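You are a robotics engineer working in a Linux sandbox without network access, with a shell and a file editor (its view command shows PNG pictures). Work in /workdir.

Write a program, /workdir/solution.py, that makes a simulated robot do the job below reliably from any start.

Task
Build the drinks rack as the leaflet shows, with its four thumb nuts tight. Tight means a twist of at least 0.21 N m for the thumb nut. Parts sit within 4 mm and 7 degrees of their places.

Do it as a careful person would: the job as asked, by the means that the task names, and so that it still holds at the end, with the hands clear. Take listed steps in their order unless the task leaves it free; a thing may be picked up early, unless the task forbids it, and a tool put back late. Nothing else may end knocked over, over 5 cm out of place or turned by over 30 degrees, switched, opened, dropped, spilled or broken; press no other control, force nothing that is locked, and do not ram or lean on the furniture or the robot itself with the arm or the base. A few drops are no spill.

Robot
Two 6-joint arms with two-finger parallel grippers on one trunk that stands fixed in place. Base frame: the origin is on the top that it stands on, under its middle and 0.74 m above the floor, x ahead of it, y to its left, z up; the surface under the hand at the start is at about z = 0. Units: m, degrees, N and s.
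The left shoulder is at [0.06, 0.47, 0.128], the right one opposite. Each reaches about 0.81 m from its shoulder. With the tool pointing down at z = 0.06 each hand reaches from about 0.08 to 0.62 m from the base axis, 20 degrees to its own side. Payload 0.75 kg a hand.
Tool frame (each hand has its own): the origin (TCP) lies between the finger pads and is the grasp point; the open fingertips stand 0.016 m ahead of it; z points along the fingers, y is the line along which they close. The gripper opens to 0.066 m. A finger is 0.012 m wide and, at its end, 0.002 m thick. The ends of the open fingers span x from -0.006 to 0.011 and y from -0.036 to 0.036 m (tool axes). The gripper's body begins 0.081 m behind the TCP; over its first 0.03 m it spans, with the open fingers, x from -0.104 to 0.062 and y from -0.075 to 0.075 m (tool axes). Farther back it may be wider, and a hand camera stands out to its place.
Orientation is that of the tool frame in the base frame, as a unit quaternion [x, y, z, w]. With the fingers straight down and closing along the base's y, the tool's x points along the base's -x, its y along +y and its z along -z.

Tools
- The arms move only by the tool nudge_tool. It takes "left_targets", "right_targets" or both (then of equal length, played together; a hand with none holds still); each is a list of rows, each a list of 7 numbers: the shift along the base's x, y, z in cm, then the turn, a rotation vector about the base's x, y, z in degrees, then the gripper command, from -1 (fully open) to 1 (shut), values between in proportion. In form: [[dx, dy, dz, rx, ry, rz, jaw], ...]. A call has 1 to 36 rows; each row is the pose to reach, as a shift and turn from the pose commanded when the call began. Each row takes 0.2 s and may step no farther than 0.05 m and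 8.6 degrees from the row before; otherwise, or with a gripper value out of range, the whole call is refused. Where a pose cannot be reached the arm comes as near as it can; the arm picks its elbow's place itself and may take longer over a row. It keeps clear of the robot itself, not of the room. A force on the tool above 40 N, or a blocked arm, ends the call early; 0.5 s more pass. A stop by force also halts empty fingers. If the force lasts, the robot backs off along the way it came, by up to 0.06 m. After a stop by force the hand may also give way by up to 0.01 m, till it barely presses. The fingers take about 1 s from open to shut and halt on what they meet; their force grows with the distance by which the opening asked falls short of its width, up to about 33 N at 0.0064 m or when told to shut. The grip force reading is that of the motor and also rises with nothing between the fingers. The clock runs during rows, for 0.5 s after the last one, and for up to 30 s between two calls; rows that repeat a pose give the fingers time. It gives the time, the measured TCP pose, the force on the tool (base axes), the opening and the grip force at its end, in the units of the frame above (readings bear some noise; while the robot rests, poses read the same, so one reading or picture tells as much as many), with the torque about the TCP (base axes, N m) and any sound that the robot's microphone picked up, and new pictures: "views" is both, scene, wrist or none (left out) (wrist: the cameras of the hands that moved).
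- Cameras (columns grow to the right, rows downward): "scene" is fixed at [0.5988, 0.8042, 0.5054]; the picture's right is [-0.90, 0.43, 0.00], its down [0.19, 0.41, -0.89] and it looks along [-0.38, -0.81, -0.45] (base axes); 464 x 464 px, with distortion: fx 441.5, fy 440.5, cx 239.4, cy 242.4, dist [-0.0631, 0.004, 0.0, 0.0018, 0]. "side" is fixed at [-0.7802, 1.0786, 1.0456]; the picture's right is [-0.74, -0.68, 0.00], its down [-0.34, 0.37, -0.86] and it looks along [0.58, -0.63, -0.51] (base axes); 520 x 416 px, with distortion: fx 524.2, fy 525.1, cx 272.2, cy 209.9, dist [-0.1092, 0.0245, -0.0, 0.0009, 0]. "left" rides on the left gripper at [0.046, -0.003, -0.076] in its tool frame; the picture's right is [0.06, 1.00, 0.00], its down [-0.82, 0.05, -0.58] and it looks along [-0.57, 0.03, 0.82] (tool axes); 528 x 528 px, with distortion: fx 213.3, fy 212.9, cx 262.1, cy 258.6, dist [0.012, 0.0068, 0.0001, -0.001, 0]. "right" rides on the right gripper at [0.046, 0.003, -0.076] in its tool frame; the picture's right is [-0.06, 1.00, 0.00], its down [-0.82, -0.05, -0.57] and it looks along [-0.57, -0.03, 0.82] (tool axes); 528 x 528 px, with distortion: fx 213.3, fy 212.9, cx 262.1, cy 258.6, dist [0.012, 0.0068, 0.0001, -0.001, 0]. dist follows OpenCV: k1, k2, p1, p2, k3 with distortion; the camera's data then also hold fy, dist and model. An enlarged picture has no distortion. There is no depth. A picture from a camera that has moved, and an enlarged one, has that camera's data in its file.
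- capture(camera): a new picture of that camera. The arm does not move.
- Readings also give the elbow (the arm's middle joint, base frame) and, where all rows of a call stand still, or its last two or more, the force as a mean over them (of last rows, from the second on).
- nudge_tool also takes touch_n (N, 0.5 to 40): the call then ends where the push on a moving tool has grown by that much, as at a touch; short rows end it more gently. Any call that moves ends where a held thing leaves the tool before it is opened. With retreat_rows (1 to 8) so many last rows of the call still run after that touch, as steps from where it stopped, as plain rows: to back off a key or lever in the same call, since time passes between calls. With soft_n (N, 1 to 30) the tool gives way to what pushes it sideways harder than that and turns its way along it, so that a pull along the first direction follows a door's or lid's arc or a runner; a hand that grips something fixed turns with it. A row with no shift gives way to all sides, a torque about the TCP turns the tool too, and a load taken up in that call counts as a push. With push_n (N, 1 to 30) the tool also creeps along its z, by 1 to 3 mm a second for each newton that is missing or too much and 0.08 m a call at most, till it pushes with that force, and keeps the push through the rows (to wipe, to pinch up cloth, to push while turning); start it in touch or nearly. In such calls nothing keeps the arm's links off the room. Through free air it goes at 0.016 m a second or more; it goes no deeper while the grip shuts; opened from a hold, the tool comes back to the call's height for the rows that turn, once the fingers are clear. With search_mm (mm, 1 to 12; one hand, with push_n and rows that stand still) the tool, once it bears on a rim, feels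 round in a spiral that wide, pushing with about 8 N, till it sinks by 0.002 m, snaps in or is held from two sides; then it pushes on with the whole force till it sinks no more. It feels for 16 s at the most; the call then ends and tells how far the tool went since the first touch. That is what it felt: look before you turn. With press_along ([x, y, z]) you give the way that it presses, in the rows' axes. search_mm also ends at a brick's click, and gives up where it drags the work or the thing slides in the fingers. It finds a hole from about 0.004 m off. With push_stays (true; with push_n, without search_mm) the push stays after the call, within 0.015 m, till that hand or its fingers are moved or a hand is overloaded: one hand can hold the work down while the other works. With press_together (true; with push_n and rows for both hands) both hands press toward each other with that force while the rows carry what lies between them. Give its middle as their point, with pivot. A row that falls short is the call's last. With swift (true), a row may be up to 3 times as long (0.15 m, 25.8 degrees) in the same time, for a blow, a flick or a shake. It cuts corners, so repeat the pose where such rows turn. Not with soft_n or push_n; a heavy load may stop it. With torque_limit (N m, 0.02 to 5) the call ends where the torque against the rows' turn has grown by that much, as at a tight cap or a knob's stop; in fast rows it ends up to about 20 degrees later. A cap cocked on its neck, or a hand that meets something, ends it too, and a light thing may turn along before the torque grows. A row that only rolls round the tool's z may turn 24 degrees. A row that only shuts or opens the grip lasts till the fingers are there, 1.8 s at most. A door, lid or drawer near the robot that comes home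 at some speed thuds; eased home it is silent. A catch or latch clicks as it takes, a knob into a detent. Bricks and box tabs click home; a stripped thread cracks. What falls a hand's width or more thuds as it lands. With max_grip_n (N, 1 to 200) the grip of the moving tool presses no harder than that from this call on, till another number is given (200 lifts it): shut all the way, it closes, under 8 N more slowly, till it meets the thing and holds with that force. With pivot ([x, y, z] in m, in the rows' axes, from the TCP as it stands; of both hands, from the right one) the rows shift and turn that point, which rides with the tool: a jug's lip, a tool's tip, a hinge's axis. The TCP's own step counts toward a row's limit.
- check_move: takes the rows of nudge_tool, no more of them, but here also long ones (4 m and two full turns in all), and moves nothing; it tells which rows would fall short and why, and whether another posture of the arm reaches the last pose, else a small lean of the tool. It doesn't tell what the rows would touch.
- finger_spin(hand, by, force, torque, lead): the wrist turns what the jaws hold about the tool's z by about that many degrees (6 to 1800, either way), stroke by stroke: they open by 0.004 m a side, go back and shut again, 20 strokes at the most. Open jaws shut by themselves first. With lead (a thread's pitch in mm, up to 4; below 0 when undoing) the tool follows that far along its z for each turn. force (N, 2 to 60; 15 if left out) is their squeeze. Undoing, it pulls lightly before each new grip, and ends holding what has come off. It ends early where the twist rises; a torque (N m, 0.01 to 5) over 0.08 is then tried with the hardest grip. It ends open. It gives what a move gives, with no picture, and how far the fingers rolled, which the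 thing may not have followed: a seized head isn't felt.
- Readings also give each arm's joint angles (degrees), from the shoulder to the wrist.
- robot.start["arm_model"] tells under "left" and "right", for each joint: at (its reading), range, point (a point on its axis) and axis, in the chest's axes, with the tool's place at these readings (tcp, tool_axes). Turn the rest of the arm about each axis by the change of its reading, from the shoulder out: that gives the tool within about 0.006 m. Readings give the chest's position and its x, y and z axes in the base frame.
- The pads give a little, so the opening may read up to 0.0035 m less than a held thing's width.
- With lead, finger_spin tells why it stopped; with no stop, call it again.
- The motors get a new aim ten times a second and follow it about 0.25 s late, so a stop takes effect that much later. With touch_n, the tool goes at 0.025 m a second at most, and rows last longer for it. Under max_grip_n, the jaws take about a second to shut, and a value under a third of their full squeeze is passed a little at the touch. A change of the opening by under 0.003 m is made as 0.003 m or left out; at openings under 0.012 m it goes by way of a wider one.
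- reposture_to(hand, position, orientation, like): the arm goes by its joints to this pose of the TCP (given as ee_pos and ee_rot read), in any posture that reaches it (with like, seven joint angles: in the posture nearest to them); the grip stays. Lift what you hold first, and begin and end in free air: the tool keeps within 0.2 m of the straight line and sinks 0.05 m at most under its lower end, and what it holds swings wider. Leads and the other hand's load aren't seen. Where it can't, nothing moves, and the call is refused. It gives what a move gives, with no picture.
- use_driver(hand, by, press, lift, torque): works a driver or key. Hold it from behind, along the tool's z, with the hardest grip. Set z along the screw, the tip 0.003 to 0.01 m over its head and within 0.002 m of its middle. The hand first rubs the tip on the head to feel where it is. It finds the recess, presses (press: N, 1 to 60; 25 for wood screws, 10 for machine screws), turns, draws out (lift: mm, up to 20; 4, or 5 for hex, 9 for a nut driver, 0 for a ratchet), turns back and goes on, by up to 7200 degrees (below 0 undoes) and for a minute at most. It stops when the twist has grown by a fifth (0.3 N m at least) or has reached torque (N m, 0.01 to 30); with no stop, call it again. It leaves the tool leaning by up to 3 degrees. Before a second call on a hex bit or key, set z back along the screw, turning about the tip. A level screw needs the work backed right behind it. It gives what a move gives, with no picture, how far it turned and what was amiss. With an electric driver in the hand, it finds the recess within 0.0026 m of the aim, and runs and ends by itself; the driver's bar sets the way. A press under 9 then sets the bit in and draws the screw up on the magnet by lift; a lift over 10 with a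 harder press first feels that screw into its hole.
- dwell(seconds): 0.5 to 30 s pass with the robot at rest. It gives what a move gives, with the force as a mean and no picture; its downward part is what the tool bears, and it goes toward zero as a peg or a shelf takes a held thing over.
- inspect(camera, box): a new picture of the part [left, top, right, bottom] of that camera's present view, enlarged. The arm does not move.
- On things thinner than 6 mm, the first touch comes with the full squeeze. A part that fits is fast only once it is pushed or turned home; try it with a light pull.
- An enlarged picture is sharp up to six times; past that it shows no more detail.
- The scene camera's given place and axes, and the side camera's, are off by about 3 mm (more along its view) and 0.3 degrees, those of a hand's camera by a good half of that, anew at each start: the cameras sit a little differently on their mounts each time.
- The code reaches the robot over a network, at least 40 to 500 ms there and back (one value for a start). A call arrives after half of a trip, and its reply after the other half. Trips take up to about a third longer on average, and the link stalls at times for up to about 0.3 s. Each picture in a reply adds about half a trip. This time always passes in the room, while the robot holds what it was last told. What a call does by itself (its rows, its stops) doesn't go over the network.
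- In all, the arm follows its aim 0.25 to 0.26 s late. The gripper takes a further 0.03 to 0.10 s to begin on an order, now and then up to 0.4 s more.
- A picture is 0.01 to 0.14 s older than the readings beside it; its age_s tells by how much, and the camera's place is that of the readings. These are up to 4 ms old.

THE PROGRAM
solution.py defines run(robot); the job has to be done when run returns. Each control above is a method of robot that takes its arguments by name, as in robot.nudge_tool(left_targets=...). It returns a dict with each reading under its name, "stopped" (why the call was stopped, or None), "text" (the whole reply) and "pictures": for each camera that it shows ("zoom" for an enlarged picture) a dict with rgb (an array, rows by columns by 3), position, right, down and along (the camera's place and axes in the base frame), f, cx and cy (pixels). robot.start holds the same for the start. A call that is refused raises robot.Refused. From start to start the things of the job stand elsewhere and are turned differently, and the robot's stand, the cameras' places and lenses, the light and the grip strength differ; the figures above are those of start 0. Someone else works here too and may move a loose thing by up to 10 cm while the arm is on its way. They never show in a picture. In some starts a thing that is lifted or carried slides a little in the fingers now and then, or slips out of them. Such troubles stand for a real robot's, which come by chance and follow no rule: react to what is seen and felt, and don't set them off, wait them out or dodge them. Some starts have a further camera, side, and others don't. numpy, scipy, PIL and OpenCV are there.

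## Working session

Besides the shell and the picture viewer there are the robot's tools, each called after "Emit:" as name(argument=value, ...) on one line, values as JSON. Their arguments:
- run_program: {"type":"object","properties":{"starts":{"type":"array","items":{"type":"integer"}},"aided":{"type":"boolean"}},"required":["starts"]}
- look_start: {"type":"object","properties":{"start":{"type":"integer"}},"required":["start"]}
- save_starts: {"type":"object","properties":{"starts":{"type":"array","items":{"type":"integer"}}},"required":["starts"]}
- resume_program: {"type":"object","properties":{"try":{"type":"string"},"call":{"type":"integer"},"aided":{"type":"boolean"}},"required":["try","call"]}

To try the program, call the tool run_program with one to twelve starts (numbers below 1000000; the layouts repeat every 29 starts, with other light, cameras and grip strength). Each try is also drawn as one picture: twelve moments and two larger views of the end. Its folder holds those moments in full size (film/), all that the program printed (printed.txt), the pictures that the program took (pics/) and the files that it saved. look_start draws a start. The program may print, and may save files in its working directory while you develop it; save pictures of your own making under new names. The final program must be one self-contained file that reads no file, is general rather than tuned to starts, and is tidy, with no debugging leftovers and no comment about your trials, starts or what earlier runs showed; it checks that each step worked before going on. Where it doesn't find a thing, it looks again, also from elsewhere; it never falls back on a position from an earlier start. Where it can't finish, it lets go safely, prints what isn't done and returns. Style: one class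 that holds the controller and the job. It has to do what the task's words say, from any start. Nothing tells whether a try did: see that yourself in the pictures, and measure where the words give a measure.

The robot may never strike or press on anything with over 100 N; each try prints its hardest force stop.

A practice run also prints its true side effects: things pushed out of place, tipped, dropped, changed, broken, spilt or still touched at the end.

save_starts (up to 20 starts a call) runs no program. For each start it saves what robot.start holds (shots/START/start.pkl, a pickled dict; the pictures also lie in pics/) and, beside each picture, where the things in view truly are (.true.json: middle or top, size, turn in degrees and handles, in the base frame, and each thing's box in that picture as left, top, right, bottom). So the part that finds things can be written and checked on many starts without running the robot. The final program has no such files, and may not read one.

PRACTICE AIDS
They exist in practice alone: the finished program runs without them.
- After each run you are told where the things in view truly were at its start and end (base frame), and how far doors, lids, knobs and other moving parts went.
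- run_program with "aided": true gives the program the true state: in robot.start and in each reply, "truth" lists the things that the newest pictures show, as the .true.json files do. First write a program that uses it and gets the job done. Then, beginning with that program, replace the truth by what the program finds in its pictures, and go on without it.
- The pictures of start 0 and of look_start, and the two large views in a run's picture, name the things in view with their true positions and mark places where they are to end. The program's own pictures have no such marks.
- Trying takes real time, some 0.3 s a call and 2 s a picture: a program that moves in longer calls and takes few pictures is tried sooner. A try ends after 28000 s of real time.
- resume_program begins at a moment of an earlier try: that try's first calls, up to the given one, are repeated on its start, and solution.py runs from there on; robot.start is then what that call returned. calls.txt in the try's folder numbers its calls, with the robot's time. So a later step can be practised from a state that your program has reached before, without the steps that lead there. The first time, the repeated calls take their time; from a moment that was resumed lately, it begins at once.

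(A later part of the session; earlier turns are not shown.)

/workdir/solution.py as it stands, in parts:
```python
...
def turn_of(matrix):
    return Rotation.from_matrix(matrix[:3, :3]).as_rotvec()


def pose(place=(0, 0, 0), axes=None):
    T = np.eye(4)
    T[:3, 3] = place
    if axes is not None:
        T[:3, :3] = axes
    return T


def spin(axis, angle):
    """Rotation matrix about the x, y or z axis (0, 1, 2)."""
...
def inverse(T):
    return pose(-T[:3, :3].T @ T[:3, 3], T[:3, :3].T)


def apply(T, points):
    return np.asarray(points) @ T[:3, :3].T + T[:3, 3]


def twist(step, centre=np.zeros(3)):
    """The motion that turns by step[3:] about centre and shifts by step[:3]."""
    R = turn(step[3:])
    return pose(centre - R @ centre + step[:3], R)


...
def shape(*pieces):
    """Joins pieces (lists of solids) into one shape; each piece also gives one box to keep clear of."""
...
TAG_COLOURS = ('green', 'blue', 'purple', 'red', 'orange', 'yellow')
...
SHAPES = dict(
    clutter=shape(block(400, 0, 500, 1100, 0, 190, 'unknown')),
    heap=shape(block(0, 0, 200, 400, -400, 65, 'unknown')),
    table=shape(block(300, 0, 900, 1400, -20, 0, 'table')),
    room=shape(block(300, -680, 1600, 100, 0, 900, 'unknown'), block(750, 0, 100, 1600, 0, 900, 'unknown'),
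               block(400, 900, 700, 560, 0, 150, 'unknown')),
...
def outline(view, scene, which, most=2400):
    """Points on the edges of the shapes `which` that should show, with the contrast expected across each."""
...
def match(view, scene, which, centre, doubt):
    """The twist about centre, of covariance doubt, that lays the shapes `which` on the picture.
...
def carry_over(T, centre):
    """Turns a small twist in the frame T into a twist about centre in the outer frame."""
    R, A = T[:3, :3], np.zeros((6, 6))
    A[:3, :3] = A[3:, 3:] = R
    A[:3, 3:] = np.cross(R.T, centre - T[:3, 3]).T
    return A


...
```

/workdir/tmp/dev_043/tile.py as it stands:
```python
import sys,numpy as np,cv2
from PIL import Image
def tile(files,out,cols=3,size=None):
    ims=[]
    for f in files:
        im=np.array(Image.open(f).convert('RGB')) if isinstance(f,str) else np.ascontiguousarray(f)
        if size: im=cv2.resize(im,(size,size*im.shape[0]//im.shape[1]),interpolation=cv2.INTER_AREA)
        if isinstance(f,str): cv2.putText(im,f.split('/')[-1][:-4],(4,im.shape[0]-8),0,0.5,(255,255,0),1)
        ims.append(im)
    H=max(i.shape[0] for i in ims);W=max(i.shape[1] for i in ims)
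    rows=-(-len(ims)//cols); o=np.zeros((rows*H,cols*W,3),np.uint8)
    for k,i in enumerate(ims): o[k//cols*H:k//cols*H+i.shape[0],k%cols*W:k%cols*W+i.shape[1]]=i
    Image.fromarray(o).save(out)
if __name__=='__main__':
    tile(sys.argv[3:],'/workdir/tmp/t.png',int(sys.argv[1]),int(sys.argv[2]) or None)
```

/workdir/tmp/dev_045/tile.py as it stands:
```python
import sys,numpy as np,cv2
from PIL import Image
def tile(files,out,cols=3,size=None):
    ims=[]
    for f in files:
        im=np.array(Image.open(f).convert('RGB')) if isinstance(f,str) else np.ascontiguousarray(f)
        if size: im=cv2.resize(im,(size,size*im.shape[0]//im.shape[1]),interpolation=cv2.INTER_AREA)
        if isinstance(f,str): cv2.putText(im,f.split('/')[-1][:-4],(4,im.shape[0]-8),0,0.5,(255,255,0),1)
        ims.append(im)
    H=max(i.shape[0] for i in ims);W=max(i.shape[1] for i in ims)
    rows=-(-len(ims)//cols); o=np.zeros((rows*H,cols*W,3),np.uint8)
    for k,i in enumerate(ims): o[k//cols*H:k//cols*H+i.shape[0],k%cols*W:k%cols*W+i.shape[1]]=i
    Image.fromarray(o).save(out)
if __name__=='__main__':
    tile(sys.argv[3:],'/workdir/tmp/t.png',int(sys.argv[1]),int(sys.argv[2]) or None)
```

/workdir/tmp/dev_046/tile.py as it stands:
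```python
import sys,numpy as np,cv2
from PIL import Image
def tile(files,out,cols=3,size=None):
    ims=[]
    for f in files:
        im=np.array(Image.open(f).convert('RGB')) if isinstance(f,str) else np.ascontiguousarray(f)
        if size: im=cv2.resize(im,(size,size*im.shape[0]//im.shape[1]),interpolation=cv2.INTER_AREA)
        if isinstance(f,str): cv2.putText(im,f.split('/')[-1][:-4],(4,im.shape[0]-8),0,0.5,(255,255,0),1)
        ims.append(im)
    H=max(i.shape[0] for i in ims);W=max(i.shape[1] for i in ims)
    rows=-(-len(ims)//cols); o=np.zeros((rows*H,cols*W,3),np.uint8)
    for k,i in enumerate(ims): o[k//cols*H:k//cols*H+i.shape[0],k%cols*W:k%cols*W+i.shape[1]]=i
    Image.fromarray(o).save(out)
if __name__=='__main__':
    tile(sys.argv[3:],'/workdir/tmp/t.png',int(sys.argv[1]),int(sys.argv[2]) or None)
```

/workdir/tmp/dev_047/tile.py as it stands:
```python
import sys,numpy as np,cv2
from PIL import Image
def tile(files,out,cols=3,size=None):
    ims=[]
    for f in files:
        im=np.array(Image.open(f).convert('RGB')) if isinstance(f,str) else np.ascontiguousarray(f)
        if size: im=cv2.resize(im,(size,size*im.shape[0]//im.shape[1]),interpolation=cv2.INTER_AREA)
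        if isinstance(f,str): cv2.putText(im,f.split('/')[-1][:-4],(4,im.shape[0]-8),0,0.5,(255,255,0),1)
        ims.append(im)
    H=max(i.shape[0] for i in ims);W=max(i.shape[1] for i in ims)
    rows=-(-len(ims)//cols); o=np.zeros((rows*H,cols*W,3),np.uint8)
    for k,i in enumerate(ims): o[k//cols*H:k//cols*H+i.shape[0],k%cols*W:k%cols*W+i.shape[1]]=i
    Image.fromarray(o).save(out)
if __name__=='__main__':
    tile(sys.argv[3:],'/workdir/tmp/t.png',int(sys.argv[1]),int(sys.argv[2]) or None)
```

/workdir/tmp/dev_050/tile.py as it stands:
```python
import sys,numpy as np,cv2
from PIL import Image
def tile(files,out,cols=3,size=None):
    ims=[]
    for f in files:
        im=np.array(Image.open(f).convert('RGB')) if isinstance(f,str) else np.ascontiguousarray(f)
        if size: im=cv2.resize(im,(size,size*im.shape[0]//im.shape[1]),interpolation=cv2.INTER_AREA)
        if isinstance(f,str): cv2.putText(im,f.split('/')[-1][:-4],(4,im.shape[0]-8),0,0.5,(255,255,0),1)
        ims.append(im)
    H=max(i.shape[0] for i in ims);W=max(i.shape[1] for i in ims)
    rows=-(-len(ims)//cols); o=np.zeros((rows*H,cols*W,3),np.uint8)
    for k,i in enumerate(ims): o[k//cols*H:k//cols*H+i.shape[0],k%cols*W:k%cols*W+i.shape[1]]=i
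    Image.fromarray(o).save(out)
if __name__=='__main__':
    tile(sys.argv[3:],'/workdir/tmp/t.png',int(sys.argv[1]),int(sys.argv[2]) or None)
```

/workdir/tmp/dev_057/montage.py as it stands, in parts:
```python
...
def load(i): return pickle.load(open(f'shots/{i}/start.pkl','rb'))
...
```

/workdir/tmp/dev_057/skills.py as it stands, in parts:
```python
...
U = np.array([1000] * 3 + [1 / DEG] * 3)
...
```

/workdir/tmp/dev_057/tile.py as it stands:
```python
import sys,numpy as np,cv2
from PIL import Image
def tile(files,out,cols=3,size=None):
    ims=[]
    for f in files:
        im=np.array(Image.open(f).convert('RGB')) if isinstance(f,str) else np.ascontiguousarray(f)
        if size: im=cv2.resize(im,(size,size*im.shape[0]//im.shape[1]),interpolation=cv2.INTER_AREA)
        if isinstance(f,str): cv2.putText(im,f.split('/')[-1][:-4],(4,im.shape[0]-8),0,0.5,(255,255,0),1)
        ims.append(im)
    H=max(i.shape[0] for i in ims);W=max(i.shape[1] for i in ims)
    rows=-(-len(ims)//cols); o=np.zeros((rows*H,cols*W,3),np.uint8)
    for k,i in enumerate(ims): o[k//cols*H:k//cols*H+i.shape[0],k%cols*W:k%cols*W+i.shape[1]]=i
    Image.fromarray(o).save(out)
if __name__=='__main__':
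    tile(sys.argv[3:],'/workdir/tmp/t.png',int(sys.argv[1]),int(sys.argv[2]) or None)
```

```bash
cd /workdir && last(){ ls runs/$1/pics/*_zoom.png | awk -F/ '{split($NF,a,"_"); print a[1], $0}' | sort -n | tail -$2 | cut -d' ' -f2; }; python3 dev/tile.py 4 320 $(last 057_start228 12) && cp tmp/t.png tmp/c228.png; sed -n 2120,2192p solution.py
```

```text
    def wrist_torque(self, arm):
        return -self.where(arm)[:3, 2] @ self.reply[arm.name + '_ft_torque']

    def grip_nut(self, arm, nut):
        """Takes hold of a nut on its stud, with the wrist turned back. False if it didn't show there."""
        def tool(height):
            foot = self.where(nut)[:3, 3] + max(NUT_SEAT + 2 * MM - nut.T[2, 3], 0) * UP
            axes = pointing(np.arctan2(*(foot - arm.shoulder)[1::-1]), 0) @ spin(2, -SWEEP / 2)
            return pose(foot + (height + .0125) * UP - axes @ (OFF_AXIS, 0, PAD[2]), axes)

        def miss():
            return self.miss(arm, tool(0), PAD)[:3]

        arm.opening = NUT_SPAN
        if np.linalg.norm(miss()) > .03:
            self.travel(arm, self.posture(arm, self.eased(arm, tool(.04))))
            self.glide(arm, tool(.015))
        else:
            if miss()[2] < -2 * MM:
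                self.glide(arm, raised(self.where(arm), .015), free=False)
            self.roll(arm, -SWEEP / 2, 16 * DEG)
        self.loosen(self.base, doubts(.8, 0, 0, .2))
        self.loosen(nut, doubts(.3, .4, .5, 0))
        if not self.measure(self.photograph(arm, self.corners(nut), .02), nut, least=.45):
            self.let_go(arm)
            self.confirm(nut, arm)
            return False
        highest = 4 * MM if nut.T[2, 3] > NUT_SEAT + MM else 2.5 * MM
        if np.hypot(*miss()[:2]) > 1.5 * MM or not -2.5 * MM < miss()[2] < highest:
            self.line_up(arm, tool(0), UP, PAD, 1.2 * MM, 2 * DEG, 1.8 * MM)
        self.set_fingers(arm, 0)
        if nut.T[2, 3] > NUT_SEAT + 4.5 * MM:
            self.glide(arm, raised(self.where(arm), -1.5 * MM), push=-4 * UP)
        return True

    def wrench(self, arm, nut):
        """One stroke on a gripped nut; gives the highest twist that it bore.

        Near the deck the wrist goes in small steps, as its torque is only read well at rest."""
        slack = (nut.T[2, 3] - NUT_SEAT - .6 * MM) / PITCH * 2 * np.pi
        start, width, twists = arm.q[5], arm.width, [0]
        while arm.q[5] < SWEEP / 2 - 5 * DEG and self.holds(arm) and arm.width > width - MM:
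            free = min(start + slack, SWEEP / 2)
            if len(twists) > 1 and twists[-1] < .07 and free > arm.q[5] + 20 * DEG:
                if not self.roll(arm, free, torque_limit=.1):
                    slack = 0
                    continue
                arm.idle.append(self.wrist_torque(arm))
            else:
                self.roll(arm, arm.q[5] + (12 if twists[-1] < .07 else 6 if twists[-1] < .18 else 4) * DEG)
            twists.append(self.wrist_torque(arm) - np.median(arm.idle))
            if twists[-1] > TIGHT - .05:
                self.take_readings(self.robot.dwell(seconds=.5))
                twists[-1] = (twists[-1] + self.wrist_torque(arm) - np.median(arm.idle)) / 2
            if twists[-1] > TIGHT or max(twists[:-2], default=0) > max(.18, *twists[-2:]):
                break
        nut.T = raised(nut.T, -PITCH * (arm.q[5] - start) / (2 * np.pi))
        self.set_fingers(arm, NUT_SPAN)
        return max(twists)

    def tighten(self, arm, nut):
        """Runs a nut down its stud and pulls it tight: to the aim, or several times as hard as the fingers can."""
        surplus = 0
        for _ in range(18):
            if self.grip_nut(arm, nut):
                most = self.wrench(arm, nut)
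                surplus += max(most - ASKED, 0)
                if (most > TIGHT or surplus > .15) and nut.T[2, 3] < NUT_SEAT + 1.5 * MM:
                    self.let_go(arm)
                    return
        raise RuntimeError('a nut does not get tight')
```

View /workdir/tmp/c228.png

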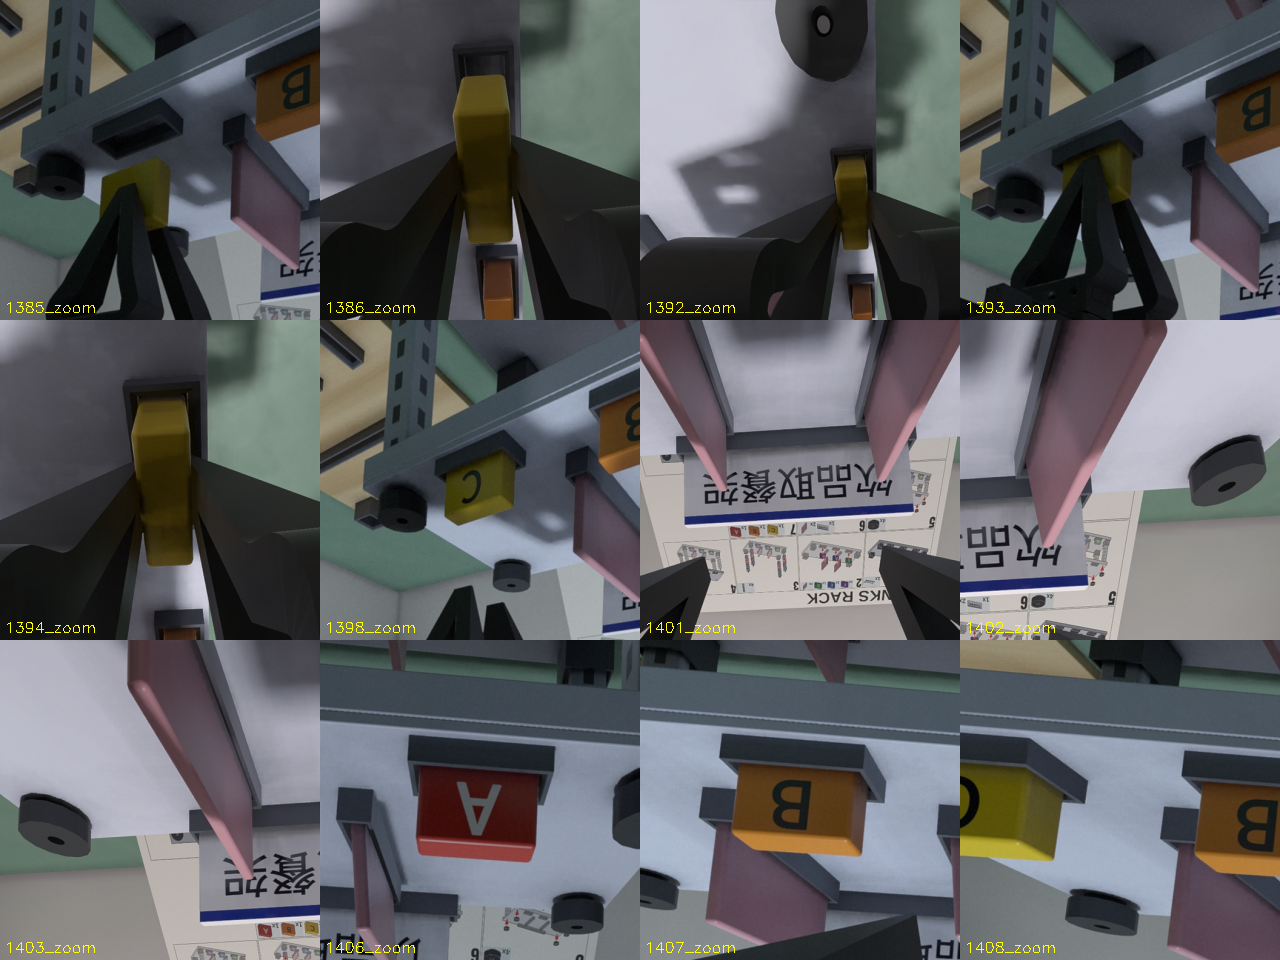

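```bash
cd /workdir && cat > tmp/blue.py <<'E'
import glob,sys,json,numpy as np
from PIL import Image
run=sys.argv[1]; p=np.array([float(v) for v in sys.argv[2:5]])
out=[]
for f in sorted(glob.glob(f'runs/{run}/pics/*_zoom.json'),key=lambda f:int(f.split('/')[-1].split('_')[0])):
    j=json.load(open(f)); d=p-np.array(j['position']); z=d@np.array(j['along'])
    if z<.03: continue
    u,v=j['cx']+j['f']*d@np.array(j['right'])/z, j['cy']+j['f']*d@np.array(j['down'])/z
    im=Image.open(f[:-5]+'.png')
    if 0<u<im.width and 0<v<im.height:
        a=np.array(im.convert('RGB')).astype(float)
        blue=((a[...,2]>1.5*a[...,0])&(a[...,2]>1.25*a[...,1])&(a[...,2]>40)&(a[...,1]>1.2*a[...,0])).mean()
        if blue>.004: out.append(f[:-5]+'.png')
print(*out[-8:])
E
python3 tmp/blue.py 057_start234 .297 -.015 .035; python3 dev/tile.py 4 320 $(python3 tmp/blue.py 057_start234 .297 -.015 .035) && cp tmp/t.png tmp/c234.png
```

```text
runs/057_start234/pics/522_zoom.png runs/057_start234/pics/540_zoom.png runs/057_start234/pics/541_zoom.png runs/057_start234/pics/543_zoom.png runs/057_start234/pics/544_zoom.png runs/057_start234/pics/551_zoom.png runs/057_start234/pics/552_zoom.png runs/057_start234/pics/556_zoom.png
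```

View /workdir/tmp/c234.png

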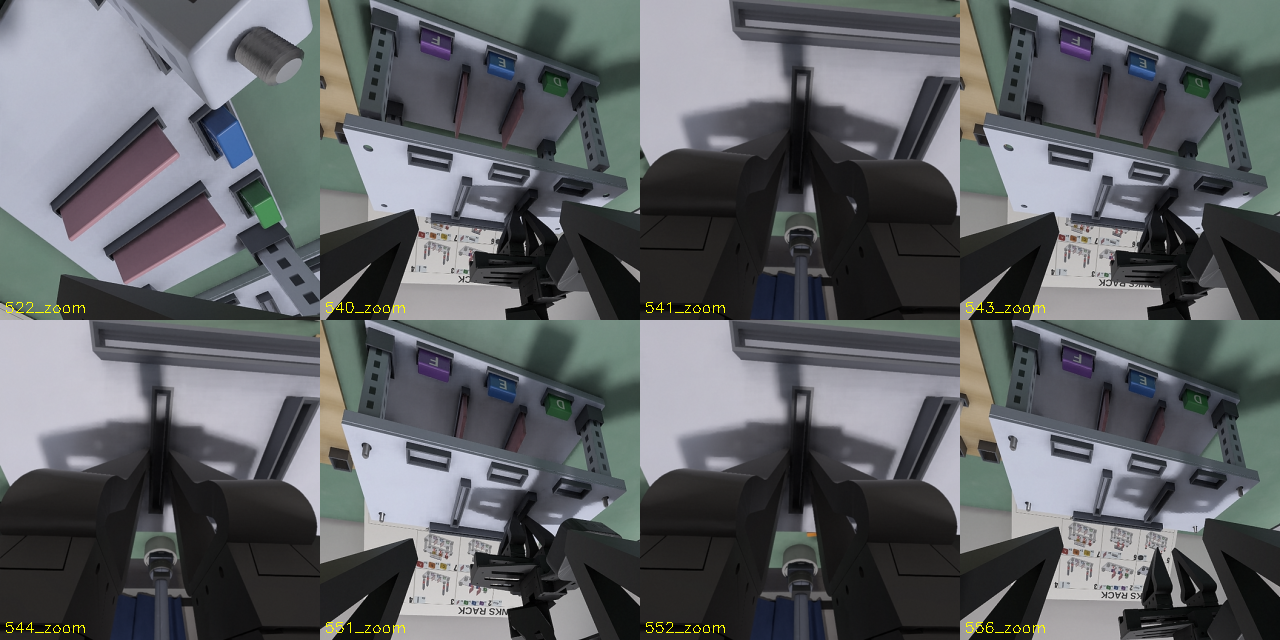

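```bash
cd /workdir && grep -n "stopped on its way" -B32 -A6 solution.py | sed -n 1,120p; for s in 229 230 236 238; do echo == $s; cat runs/057_start$s/printed.txt; done; awk '{print $4,$5,$6,$7,$8,$9}' runs/057_start236/calls.txt | sort | uniq -c; cat dev/replay.py
```

```text
921-            arm.q = arm.q if q is None else q
922-            arm.width = reply[arm.name + '_gripper_width']
923-        self.reply = reply
924-
925-    def reposture(self, arm, q):
926-        """Goes to q by an absolute command, after which the commanded pose is known again."""
927-        T = pose(arm.shoulder) @ links(q)[6]
928-        mirror = -1 if arm is self.left else 1
929-        like = np.array([mirror * q[0], q[1], 0, q[2] + np.pi / 2, mirror * q[3], q[4], mirror * q[5]]) / DEG
930-        self.take_readings(self.robot.reposture_to(
931-            hand=arm.name, position=T[:3, 3].tolist(), orientation=Rotation.from_matrix(T[:3, :3]).as_quat().tolist(),
932-            like=like.tolist()))
933-        arm.aim, arm.rest, arm.lost = q, q, False
934-
935-    @staticmethod
936-    def trail_terms(q, direction):
937-        torque = gravity(q)
938-        return np.c_[np.ones(6), direction, direction * np.abs(torque), torque - [0, 3, 3.8, 0, 0, 0]]
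939-
940-    def resting_aim(self, arm, q=None):
941-        """The command that holds the arm at q, or where it is, with no joint straining against its friction."""
942-        q = arm.q if q is None else q
943-        return q + (arm.trail * self.trail_terms(q, np.zeros(6))).sum(1)
944-
945-    @staticmethod
946-    def targets(origin, postures, opening):
947-        """Rows for the robot's tools: the shifts and turns from the posture origin to the postures."""
948-        origin = links(origin)[6]
949-        return [[*(100 * (T - origin)[:3, 3]).tolist(), *(turn_of(T @ inverse(origin)) / DEG).tolist(),
950-                 1 - 2 * opening / FULL_OPEN] for T in (links(q)[6] for q in postures)]
951-
952-    def play(self, arm, aims, **options):
953:        """Sends the commanded postures as rows. False if the arm was stopped on its way."""
954-        if arm.aim is None:
955-            arm.aim, arm.lost = self.resting_aim(arm), True
956-        rows, last = [], arm.aim
957-        for aim in aims:
958-            count, widest = 1, 8 * DEG if (aim - last)[:5].any() else 22 * DEG
959-            while True:
--
1626-                self.find_leaflet(view)
1627-            for kind in SMALL:
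1628-                missing = [t for t in self.everything if t.T is None and t.kind == kind and not t.fallen]
1629-                for guesses in self.part_guesses(view, colours, missing[-1])[:5] if missing else ():
1630-                    if missing:
1631-                        self.find_part(arm, missing[-1], guesses[0][1])
1632-                        missing = [thing for thing in missing if thing.T is None]
1633-        return view
1634-
1635-    def find_leaflet(self, view):
1636-        """The leaflet leans somewhere behind the base."""
1637-        guesses = [self.base.T @ pose((x, 0, 0), spin(1, 30 * DEG)) for x in np.arange(.125, .3, .03)]
1638-        self.suppose(self.leaflet, view, guesses[2], doubts(8, .5, .5, 2))
1639-        if not self.measure(view, self.leaflet, guesses[:2] + guesses[3:], least=.65, count=50):
1640-            self.leaflet.T = None
1641-
1642-    # ------------------------------------------------------------ guided moves
1643-
1644-    def travel(self, arm, q, corners=None):
1645-        """Takes the arm to the posture q through free air, by the given corners or by a way that it finds."""
1646-        if arm.lost or arm.aim is None:
1647-            with suppress(self.robot.Refused):
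1648-                self.reposture(arm, arm.q)
1649-        if corners is None and q is not None:
1650-            corners = self.route(arm, q)
1651-        if corners is None:
1652-            raise RuntimeError('there is no clear way')
1653-        path, step = [arm.q], .04 if self.held(arm) is None else .028
1654-        for corner in corners:
1655-            path += self.between(path[-1], corner, step)
1656-        if (not self.follow(arm, path[1:-1] + [q + share * (path[-2] - q) for share in (.4, .12, 0)])
1657-                and np.linalg.norm((q - arm.q) * JOINT_REACH) > .025):
1658:            raise RuntimeError('the arm was stopped on its way')
1659-
1660-    def park(self, arm):
1661-        q = self.posture(arm, pose(arm.shoulder + (.24, -.03 * np.sign(arm.shoulder[1]), .19), pointing(0, 0)))
1662-        if np.abs(q - arm.q).max() > .1:
1663-            self.travel(arm, q)
1664-
1665-    def glide(self, arm, T, step=.008, push=None, free=True):
1666-        """Takes the tool straight to T, or leaned as little as it takes to get there."""
1667-        T = self.eased(arm, T)
1668-        path = None if T is None else self.line(arm, self.where(arm), T, step)
1669-        if path is None:
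1670-            raise RuntimeError('a place is out of reach')
1671-        if not self.follow(arm, path, push, free) and free and push is None:
1672:            raise RuntimeError('the hand was stopped on its way')
1673-
1674-    def miss(self, arm, T, point):
1675-        """How far a point (in the tool's frame) and the tool's axes are from where they are with the tool at T."""
1676-        now = self.where(arm)
1677-        return np.r_[apply(now, point) - apply(T, point), turn_of(now @ inverse(T))]
1678-
== 229
Trying again: the nut is not where it was.
Trying again: the nut slipped out of the fingers.
Trying again: the hand was stopped on its way.
The rack is built.
== 230
Trying again: the post slipped out of the fingers.
Trying again: the post is the other way round.
The post cannot be put back: the post does not go in.
Trying again: the nut slipped out of the fingers.
The rack is built.
== 236
Trying again: the hand was stopped on its way.
The rack is built.
== 238
Trying again: the nut is not where it was.
Trying again: the yellow tag does not sit in its place.
The rack is built.
     21 dwell     
    292 inspect     
   1028 nudge_tool     
      3 reposture_to     
"""Offline helpers: a restored state with saved pictures."""
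import os; os.environ['OMP_NUM_THREADS']='1'
from devlog import *
import json,sys
class Rb:
    Refused=KeyError; start={}
    def inspect(s,camera,box): return dict(pictures=dict(zoom=s.pic))
    def check_move(s,**k): return dict(text='')
class X(Log,Job):
    save_fits=False
    def say(s,*a): print(*a)
def load(run,n):
    r=Rb(); s=resumed(X,r,f'/workdir/runs/{run}/state{n}.pkl'); s.run=run; s.rb=r; return s
def shot(s,arm,n):
    D=f'/workdir/runs/{s.run}/'; calls=[int(l.split()[0]) for l in open(D+'calls.txt') if l.split()[-1]=='inspect']
    b=D+'pics/'+sorted((f[:-5] for f in os.listdir(D+'pics') if f.endswith('zoom.json')),key=lambda f:int(f.split('_')[0]))[calls.index(n)-len(calls)]
    p=json.load(open(b+'.json')); p['rgb']=np.array(Image.open(b+'.png').convert('RGB')); s.rb.pic=p
    return s.photograph(arm)
```

```bash
cd /workdir && last(){ ls runs/$1/pics/*_zoom.png | awk -F/ '{split($NF,a,"_"); print a[1], $0}' | sort -n | tail -$2 | cut -d' ' -f2; }; python3 dev/tile.py 6 240 $(for s in 229 230 231 232 233 234; do last 057_start$s 6; done) && cp tmp/t.png tmp/e1.png; python3 dev/tile.py 6 240 $(for s in 235 236 237 238 239; do last 057_start$s 6; done) && cp tmp/t.png tmp/e2.png
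```

```text
(no output)
```

View /workdir/tmp/e1.png

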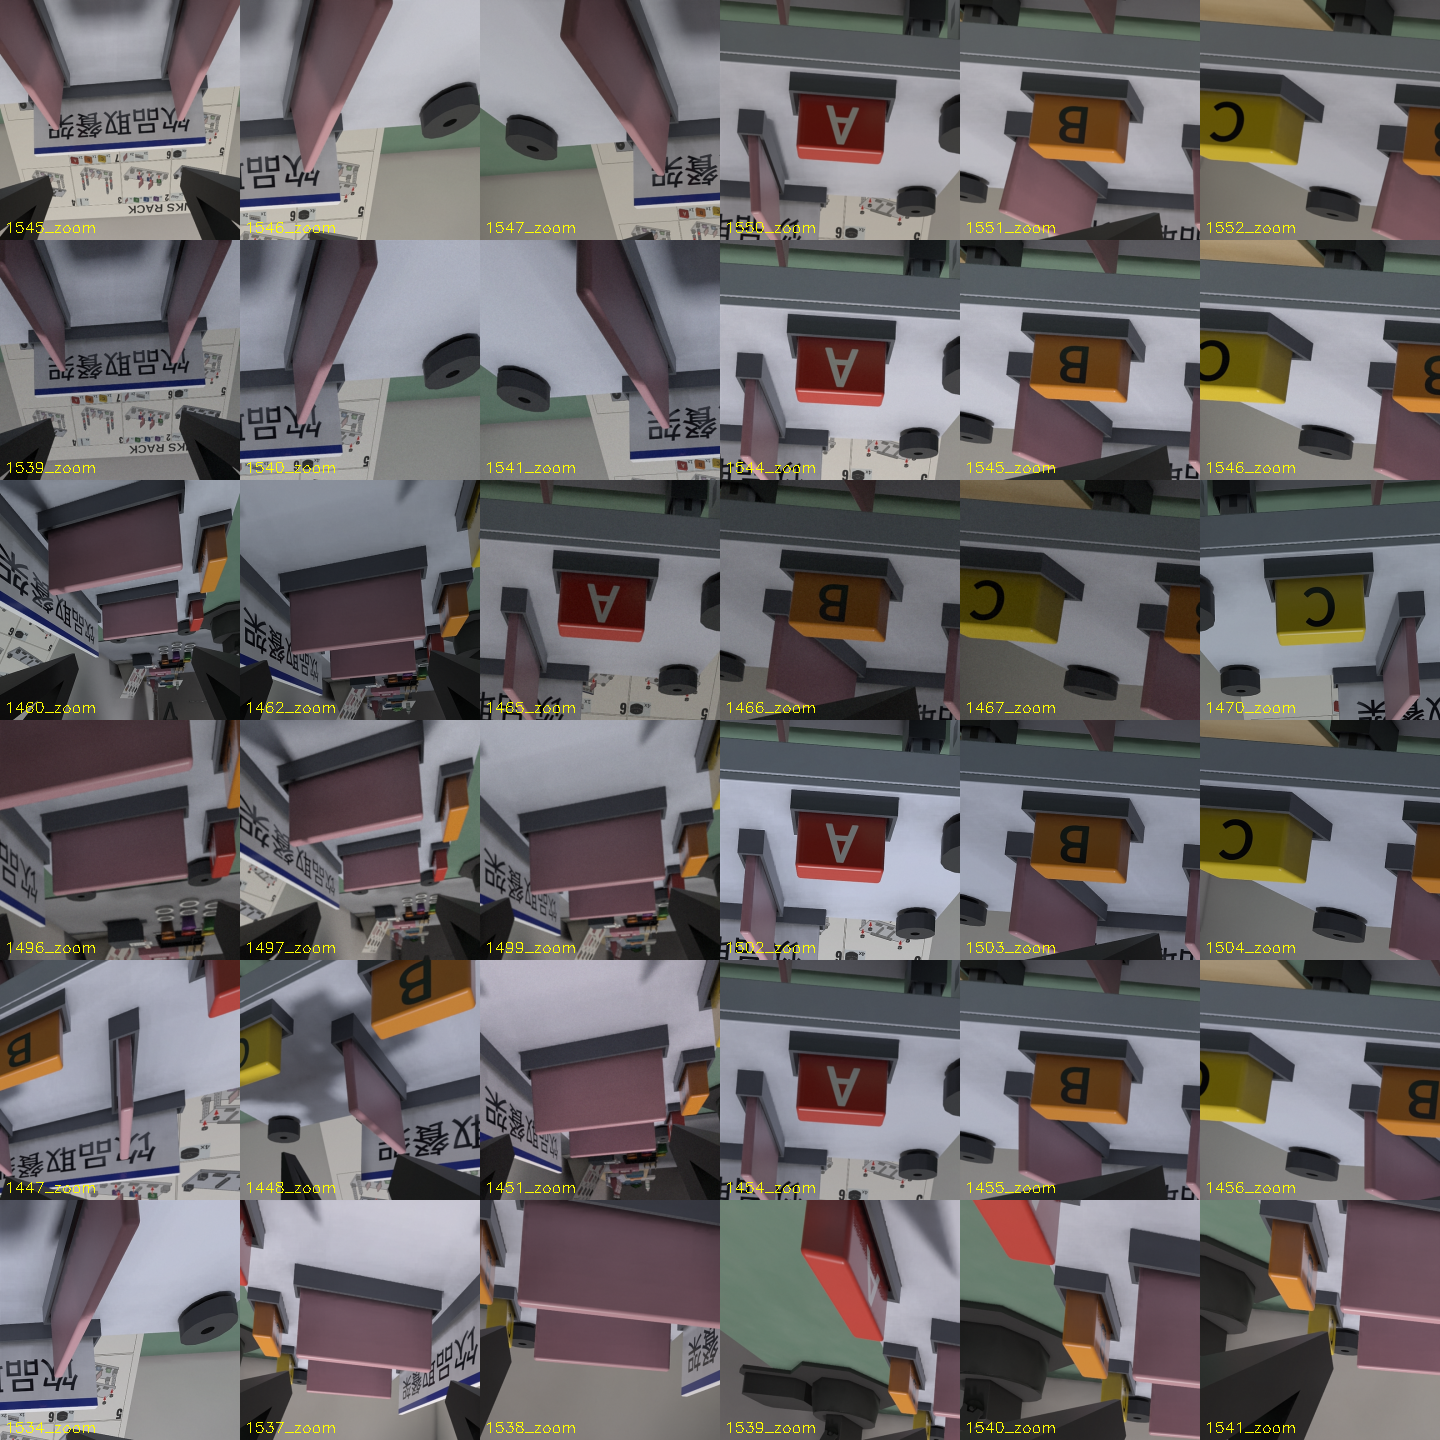

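View /workdir/tmp/e2.png

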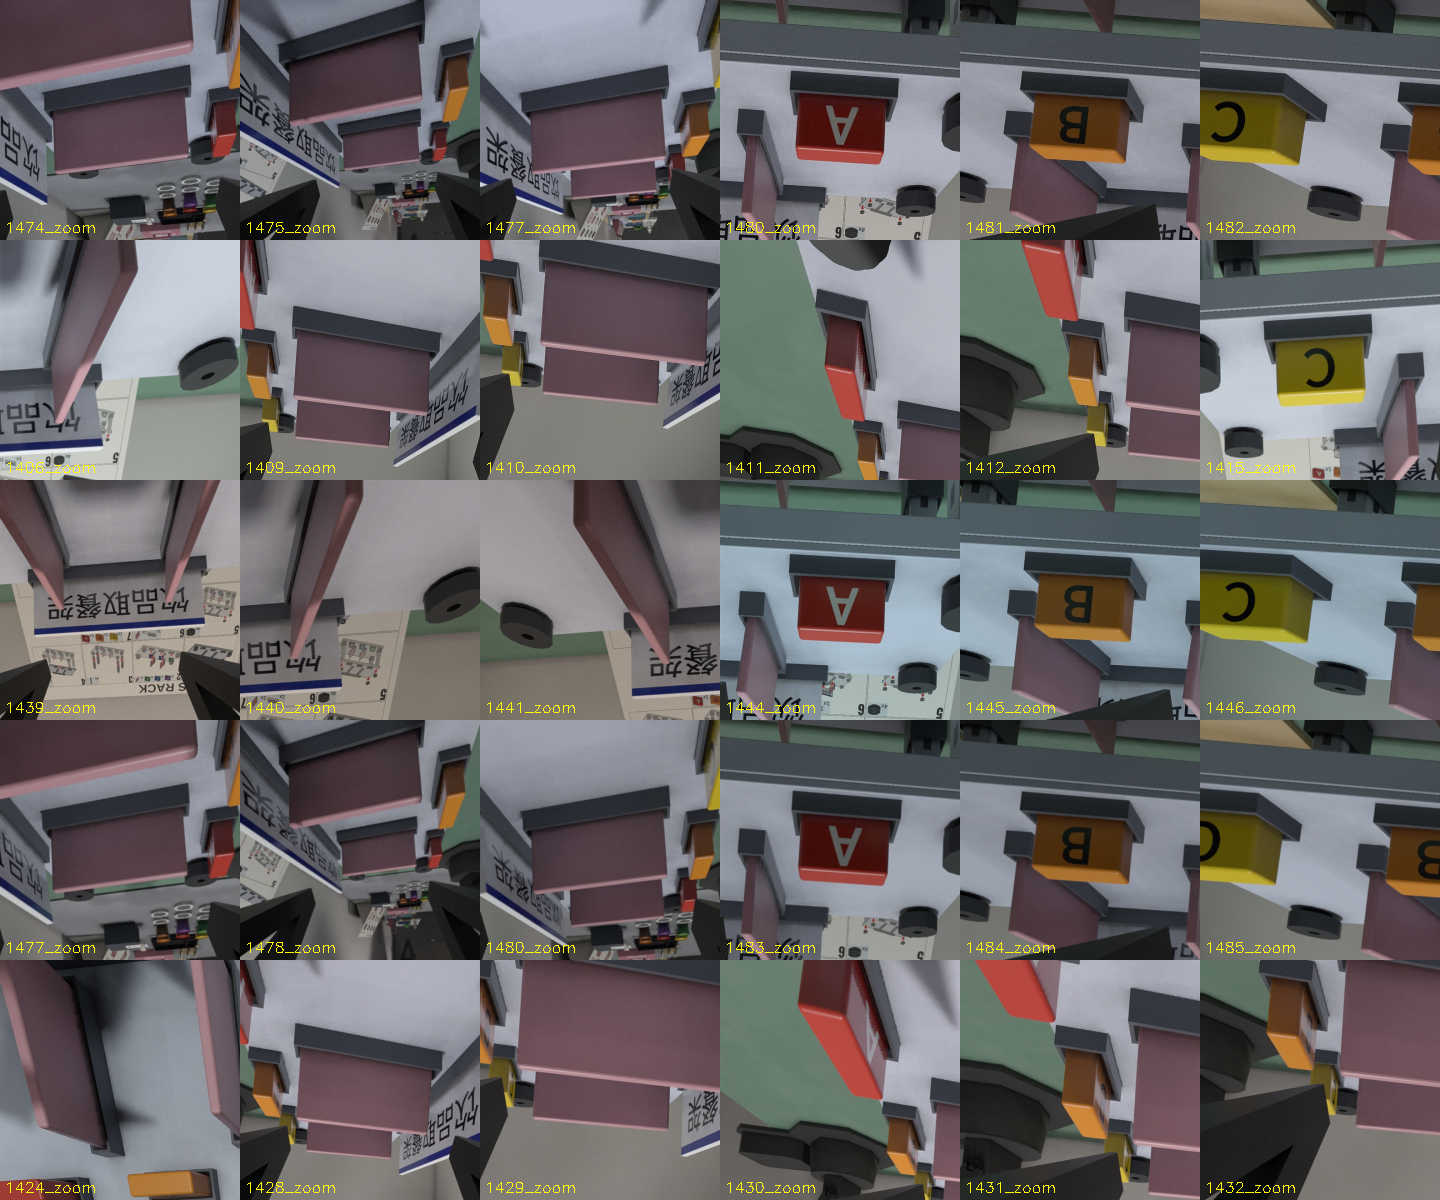

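```bash
cd /workdir && grep -n "def photograph" -A32 solution.py; grep -n "def sits" -A12 solution.py; grep -n "def follow" -A42 solution.py; sed -n 952,985p solution.py; cat runs/057_start236/pics/1409_zoom.json
```

```text
828:    def photograph(self, arm, points=None, border=.012):
829-        """A picture of the hand's camera, enlarged to show the given points."""
830-        size = arm.lens.size
831-        box = [0, 0, size, size]
832-        if points is not None:
833-            points = apply(inverse(self.camera(arm)), points)
834-            points[:, 2] = np.maximum(points[:, 2], .02)
835-            pixels, extra = project(arm.lens, points), arm.lens.f * border / points[:, 2:]
836-            low, high = np.clip((pixels - extra).min(0), 0, size), np.clip((pixels + extra).max(0), 0, size)
837-            side = int(np.clip((high - low).max(), size / 4, size))
838-            corner = np.clip((low + high - side) / 2, 0, size - side).astype(int)
839-            box = [*corner.tolist(), *(corner + side).tolist()]
840-        picture = self.robot.inspect(camera=arm.name, box=box)['pictures']['zoom']
841-        q = joints_for(pose(-arm.shoulder) @ self.camera_pose(picture) @ inverse(arm.mount))
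842-        arm.q = arm.q if q is None else q
843-        for each in self.arms:
844-            self.fade(each)
845-        view = Record(arm=arm, f=picture['f'], centre=np.array([picture['cx'], picture['cy']]),
846-                      size=np.array(picture['rgb'].shape[1::-1]), up=self.camera(arm)[2, :3],
847-                      image=cv2.GaussianBlur(picture['rgb'].astype(np.float32), (0, 0), .6) + 8)
848-        return view
849-
850-    def fade(self, arm):
851-        """Forgets the local joint offsets as far as the arm has moved since the last picture."""
852-        keep, local = np.exp(-np.abs(arm.q - arm.seen_at).sum() / .5), arm.states[LOCAL]
853-        arm.seen_at = arm.q
854-        arm.errors[LOCAL] *= keep
855-        self.doubt[local] *= keep
856-        self.doubt[:, local] *= keep
857-        self.doubt[local, local] += (1 - keep ** 2) * ARM_DOUBT[LOCAL] ** 2
858-
859-    def other(self, arm):
860-        return self.right if arm is self.left else self.left
2083:    def sits(thing, slot):
2084-        off = untwist(inverse(slot) @ thing.T, middle_of(thing))
2085-        return (max(np.hypot(*off[:2]), off[2]) < 3.2 * MM
2086-                and np.linalg.norm(off[3:5] if thing.kind == 'nut' else off[3:]) < 6 * DEG)
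2087-
2088-    def confirm(self, thing, eye=None):
2089-        """Makes sure that a thing sits where it is believed to; looks from elsewhere before it says otherwise."""
2090-        parent, slot, seen = thing.parent, thing.T, None
2091-        nearest = self.nearest_arm(self.where(thing)[:3, 3])
2092-        for attempt, eye in list(enumerate((eye, nearest, self.other(nearest))))[eye is None:]:
2093-            self.believe(thing, slot, SEATED, parent)
2094-            if attempt:
2095-                self.park(self.other(eye))
990:    def follow(self, arm, path, push=None, free=True):
991-        """Moves through the postures of path, leading each joint by what it is expected to trail.
992-
993-        With push, the tool presses with that force at the end."""
994-        start, last, aims, direction = arm.q, arm.q, [], np.zeros(6)
995-        for q in path:
996-            direction = np.clip(direction + (q - last) / (.04 * DEG), -1, 1)
997-            terms, last = self.trail_terms(q, direction), q
998-            aims.append(q + (arm.trail * terms).sum(1))
999-        if push is not None:
1000-            lead = jacobian(last)[:3].T @ push / STIFFNESS
1001-            aims += [aims[-1] + lead * share for share in (.5, 1, 1)]
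1002-        arm.rest = self.resting_aim(arm, last)
1003-        if not self.play(arm, aims):
1004-            return False
1005-        if push is not None:
1006-            arm.rest = self.resting_aim(arm)
1007-        elif free:
1008-            for j in np.flatnonzero(np.abs(direction) == 1):
1009-                doubt = arm.trail_doubt[j]
1010-                doubt[0, 0] += (.04 * DEG) ** 2 + (.25 * DEG) ** 2 * min(np.abs(last - start).sum(), 1)
1011-                gain = doubt @ terms[j] / (terms[j] @ doubt @ terms[j] + (.1 * DEG) ** 2)
1012-                arm.trail[j] += gain * np.clip(last[j] - arm.q[j], -3 * DEG, 3 * DEG)
1013-                doubt -= np.outer(gain, terms[j] @ doubt)
1014-        return True
1015-
1016-    # ------------------------------------------------------------ keeping clear
1017-
1018-    def furnish(self):
1019-        for arm in self.arms:
1020-            self.new_thing('housing', pose(arm.shoulder * [1, 1, 0]))
1021-        for kind, place in (('pedestal', self.left.shoulder), ('pedestal', self.right.shoulder), ('foot', UP)):
1022-            for k in range(4):
1023-                self.new_thing(kind, pose(place * [1, 1, 0], spin(2, k * np.pi / 4)))
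1024-        self.new_thing('mast', pose(MAST_FOOT * UP, spin(1, -MAST_LEAN)))
1025-        self.random = np.random.default_rng(0)
1026-        self.grips = {kind: grips_for(kind) for kind in DEPTH}
1027-
1028-    def balls(self, arm, q, opening, load=None):
1029-        """Balls round the hand with its load, the forearm and the upper arm."""
1030-        frames = self.frames(arm, q)
1031-        return [np.c_[apply(frames[link], balls[:, :3]), balls[:, 3]]
1032-                for link, balls in ((6, hand_balls(opening, load)), (2, FOREARM_BALLS), (1, UPPER_BALLS))]
    def play(self, arm, aims, **options):
        """Sends the commanded postures as rows. False if the arm was stopped on its way."""
        if arm.aim is None:
            arm.aim, arm.lost = self.resting_aim(arm), True
        rows, last = [], arm.aim
        for aim in aims:
            count, widest = 1, 8 * DEG if (aim - last)[:5].any() else 22 * DEG
            while True:
                poses = [links(last + (aim - last) * k / count)[6] for k in range(count + 1)]
                steps = np.array([np.r_[(b - a)[:3, 3], turn_of(b @ inverse(a))] for a, b in zip(poses, poses[1:])])
                size = max(np.linalg.norm(steps[:, :3], axis=1).max() / .045,
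                           np.linalg.norm(steps[:, 3:], axis=1).max() / widest)
                if size < 1:
                    break
                count = int(count * size) + 1
            rows += [last + (aim - last) * (k + 1) / count for k in range(count)]
            last = aim
        while rows:
            targets = list(takewhile(lambda row: np.linalg.norm(row[3:6]) < 160,
                                     self.targets(arm.aim, rows[:36], arm.opening)))
            reply = self.robot.nudge_tool(**{arm.name + '_targets': targets}, views='none', **options)
            self.take_readings(reply)
            arm.aim, rows = rows[len(targets) - 1], rows[len(targets):]
            stopped = reply['stopped'] or 'out of reach' in reply['text']
            if "robot's body" in reply['text']:
                self.caution = min(self.caution + 3 * MM, 15 * MM)
            if stopped:
                arm.aim = None
                self.take_readings(self.robot.dwell(seconds=1))
                arm.rest = self.resting_aim(arm)
            thing = self.held(arm)
            if thing is not None and not self.holds(arm):
                self.lose(thing, fallen=True)
                raise RuntimeError(f'the {name_of(thing)} slipped out of the fingers')
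{"position": [0.3299, 0.2037, 0.2916], "right": [0.9683, 0.2376, -0.0777], "down": [0.0953, -0.0631, 0.9934], "along": [0.2312, -0.9693, -0.0837], "f": 696.7, "cx": 283.3, "cy": 567.2, "age_s": 0.029}
```

```bash
cd /workdir && cat > tmp/lean.py <<'E'
import sys,json,glob,importlib.util,numpy as np,cv2
from PIL import Image
spec=importlib.util.spec_from_file_location('S','/workdir/solution.py'); S=importlib.util.module_from_spec(spec); spec.loader.exec_module(S)
from types import SimpleNamespace as R
MM,DEG=S.MM,S.DEG
def run(start,bx,by,n=14):
    fs=sorted(glob.glob(f'runs/057_start{start}/pics/*_zoom.json'),key=lambda f:int(f.split('/')[-1].split('_')[0]))[-n:]
    for f in fs:
        j=json.load(open(f)); rgb=np.array(Image.open(f[:-5]+'.png').convert('RGB'))
        C=S.pose(j['position'],np.c_[j['right'],j['down'],j['along']]); U,_,V=np.linalg.svd(C[:3,:3]); C[:3,:3]=U@V
        v=R(f=j['f'],centre=np.array([j['cx'],j['cy']]),size=np.array(rgb.shape[1::-1]),up=C[2,:3],image=cv2.GaussianBlur(rgb.astype(np.float32),(0,0),.6)+8)
        D=S.inverse(C)@S.pose((bx,by,.153+.001))
        parts=[('deck',np.eye(4)),('sign',S.pose(np.array([64,0,18])*MM))]+[('divider',S.pose(np.r_[a,18]*MM)) for a in S.DIVIDER_SLOTS]+[(c,S.pose(np.r_[a,18]*MM)) for c,a in zip(S.TAG_COLOURS[3:],S.TAG_SLOTS)]+[('nut',S.pose(np.r_[a,18]*MM)) for a in S.CORNERS]
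        sc=lambda D,P:[(S.SHAPES[k],D@T) for k,T in P]
        if len(S.outline(v,sc(D,parts),[1]).points)<60: continue
        for dv in ([8*MM]*3+[3*DEG]*3,[3*MM]*3+[1*DEG]*3):
            m=S.match(v,sc(D,parts),[0,2,3,4,5,6,7,8,9,10],np.zeros(3),np.diag(dv)**2); D=S.twist(m.step)@D
        m0=S.match(v,sc(D,parts),[0],D[:3,3],np.diag([1*MM]*3+[.6*DEG]*3)**2); D=S.twist(m0.step,D[:3,3])@D
        best=None
        for lean in (-6,0,5):
            T=parts[1][1]@S.pose(axes=S.spin(1,lean*DEG)); P=[parts[0],('sign',T)]+parts[2:]
            c=(D@T)[:3,3]; A=S.carry_over(D@T,c)
            m=S.match(v,sc(D,P),[1],c,A@np.diag([.4*MM,.7*MM,.1*MM,.1*DEG,3*DEG,.3*DEG])**2@A.T)
            T2=S.inverse(parts[1][1])@S.inverse(D)@S.twist(m.step,c)@D@T
            if best is None or m.score>best[0]: best=(m.score,m.count,S.turn_of(T2)[1]/DEG,S.apply(T2,(0,0,.03))[0]/MM)
        print(start,f.split('/')[-1][:4],'deck %.2f'%m0.score,'sign score %.2f n %d lean %.1f middle %.1f'%best)
for a in ((236,.360,-.015),(238,.310,-.064),(235,.311,-.064),(239,.361,-.014)): run(*a)
E
python3 tmp/lean.py
```

```text
236 1389 deck 0.76 sign score 1.00 n 109 lean -6.0 middle -3.1
236 1405 deck 0.74 sign score 0.98 n 265 lean -6.5 middle -3.2
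236 1406 deck 0.67 sign score 0.79 n 152 lean -5.9 middle -2.8
236 1409 deck 0.79 sign score 0.96 n 301 lean -6.0 middle -3.1
236 1410 deck 0.84 sign score 0.97 n 249 lean -6.0 middle -3.1
238 1458 deck 0.77 sign score 0.99 n 78 lean -6.6 middle -3.4
238 1471 deck 0.70 sign score 0.98 n 53 lean -5.8 middle -2.9
238 1474 deck 0.74 sign score 0.94 n 267 lean -6.8 middle -3.3
238 1475 deck 0.62 sign score 0.77 n 143 lean -5.9 middle -3.0
238 1477 deck 0.75 sign score 0.77 n 210 lean -6.2 middle -2.9
238 1478 deck 0.81 sign score 0.96 n 229 lean -6.6 middle -3.2
238 1480 deck 0.75 sign score 0.87 n 301 lean -6.5 middle -3.2
235 1471 deck 0.81 sign score 0.99 n 259 lean -1.1 middle -0.3
235 1472 deck 0.75 sign score 0.94 n 143 lean -0.7 middle -0.2
235 1474 deck 0.84 sign score 0.82 n 184 lean -0.9 middle -0.2
235 1475 deck 0.85 sign score 0.96 n 225 lean -1.1 middle -0.3
235 1477 deck 0.85 sign score 0.82 n 255 lean -1.1 middle -0.4
239 1423 deck 0.96 sign score 0.91 n 282 lean -0.1 middle -0.2
239 1428 deck 0.85 sign score 0.80 n 248 lean -0.9 middle -0.3
239 1429 deck 0.82 sign score 0.85 n 192 lean -4.5 middle -2.4
```

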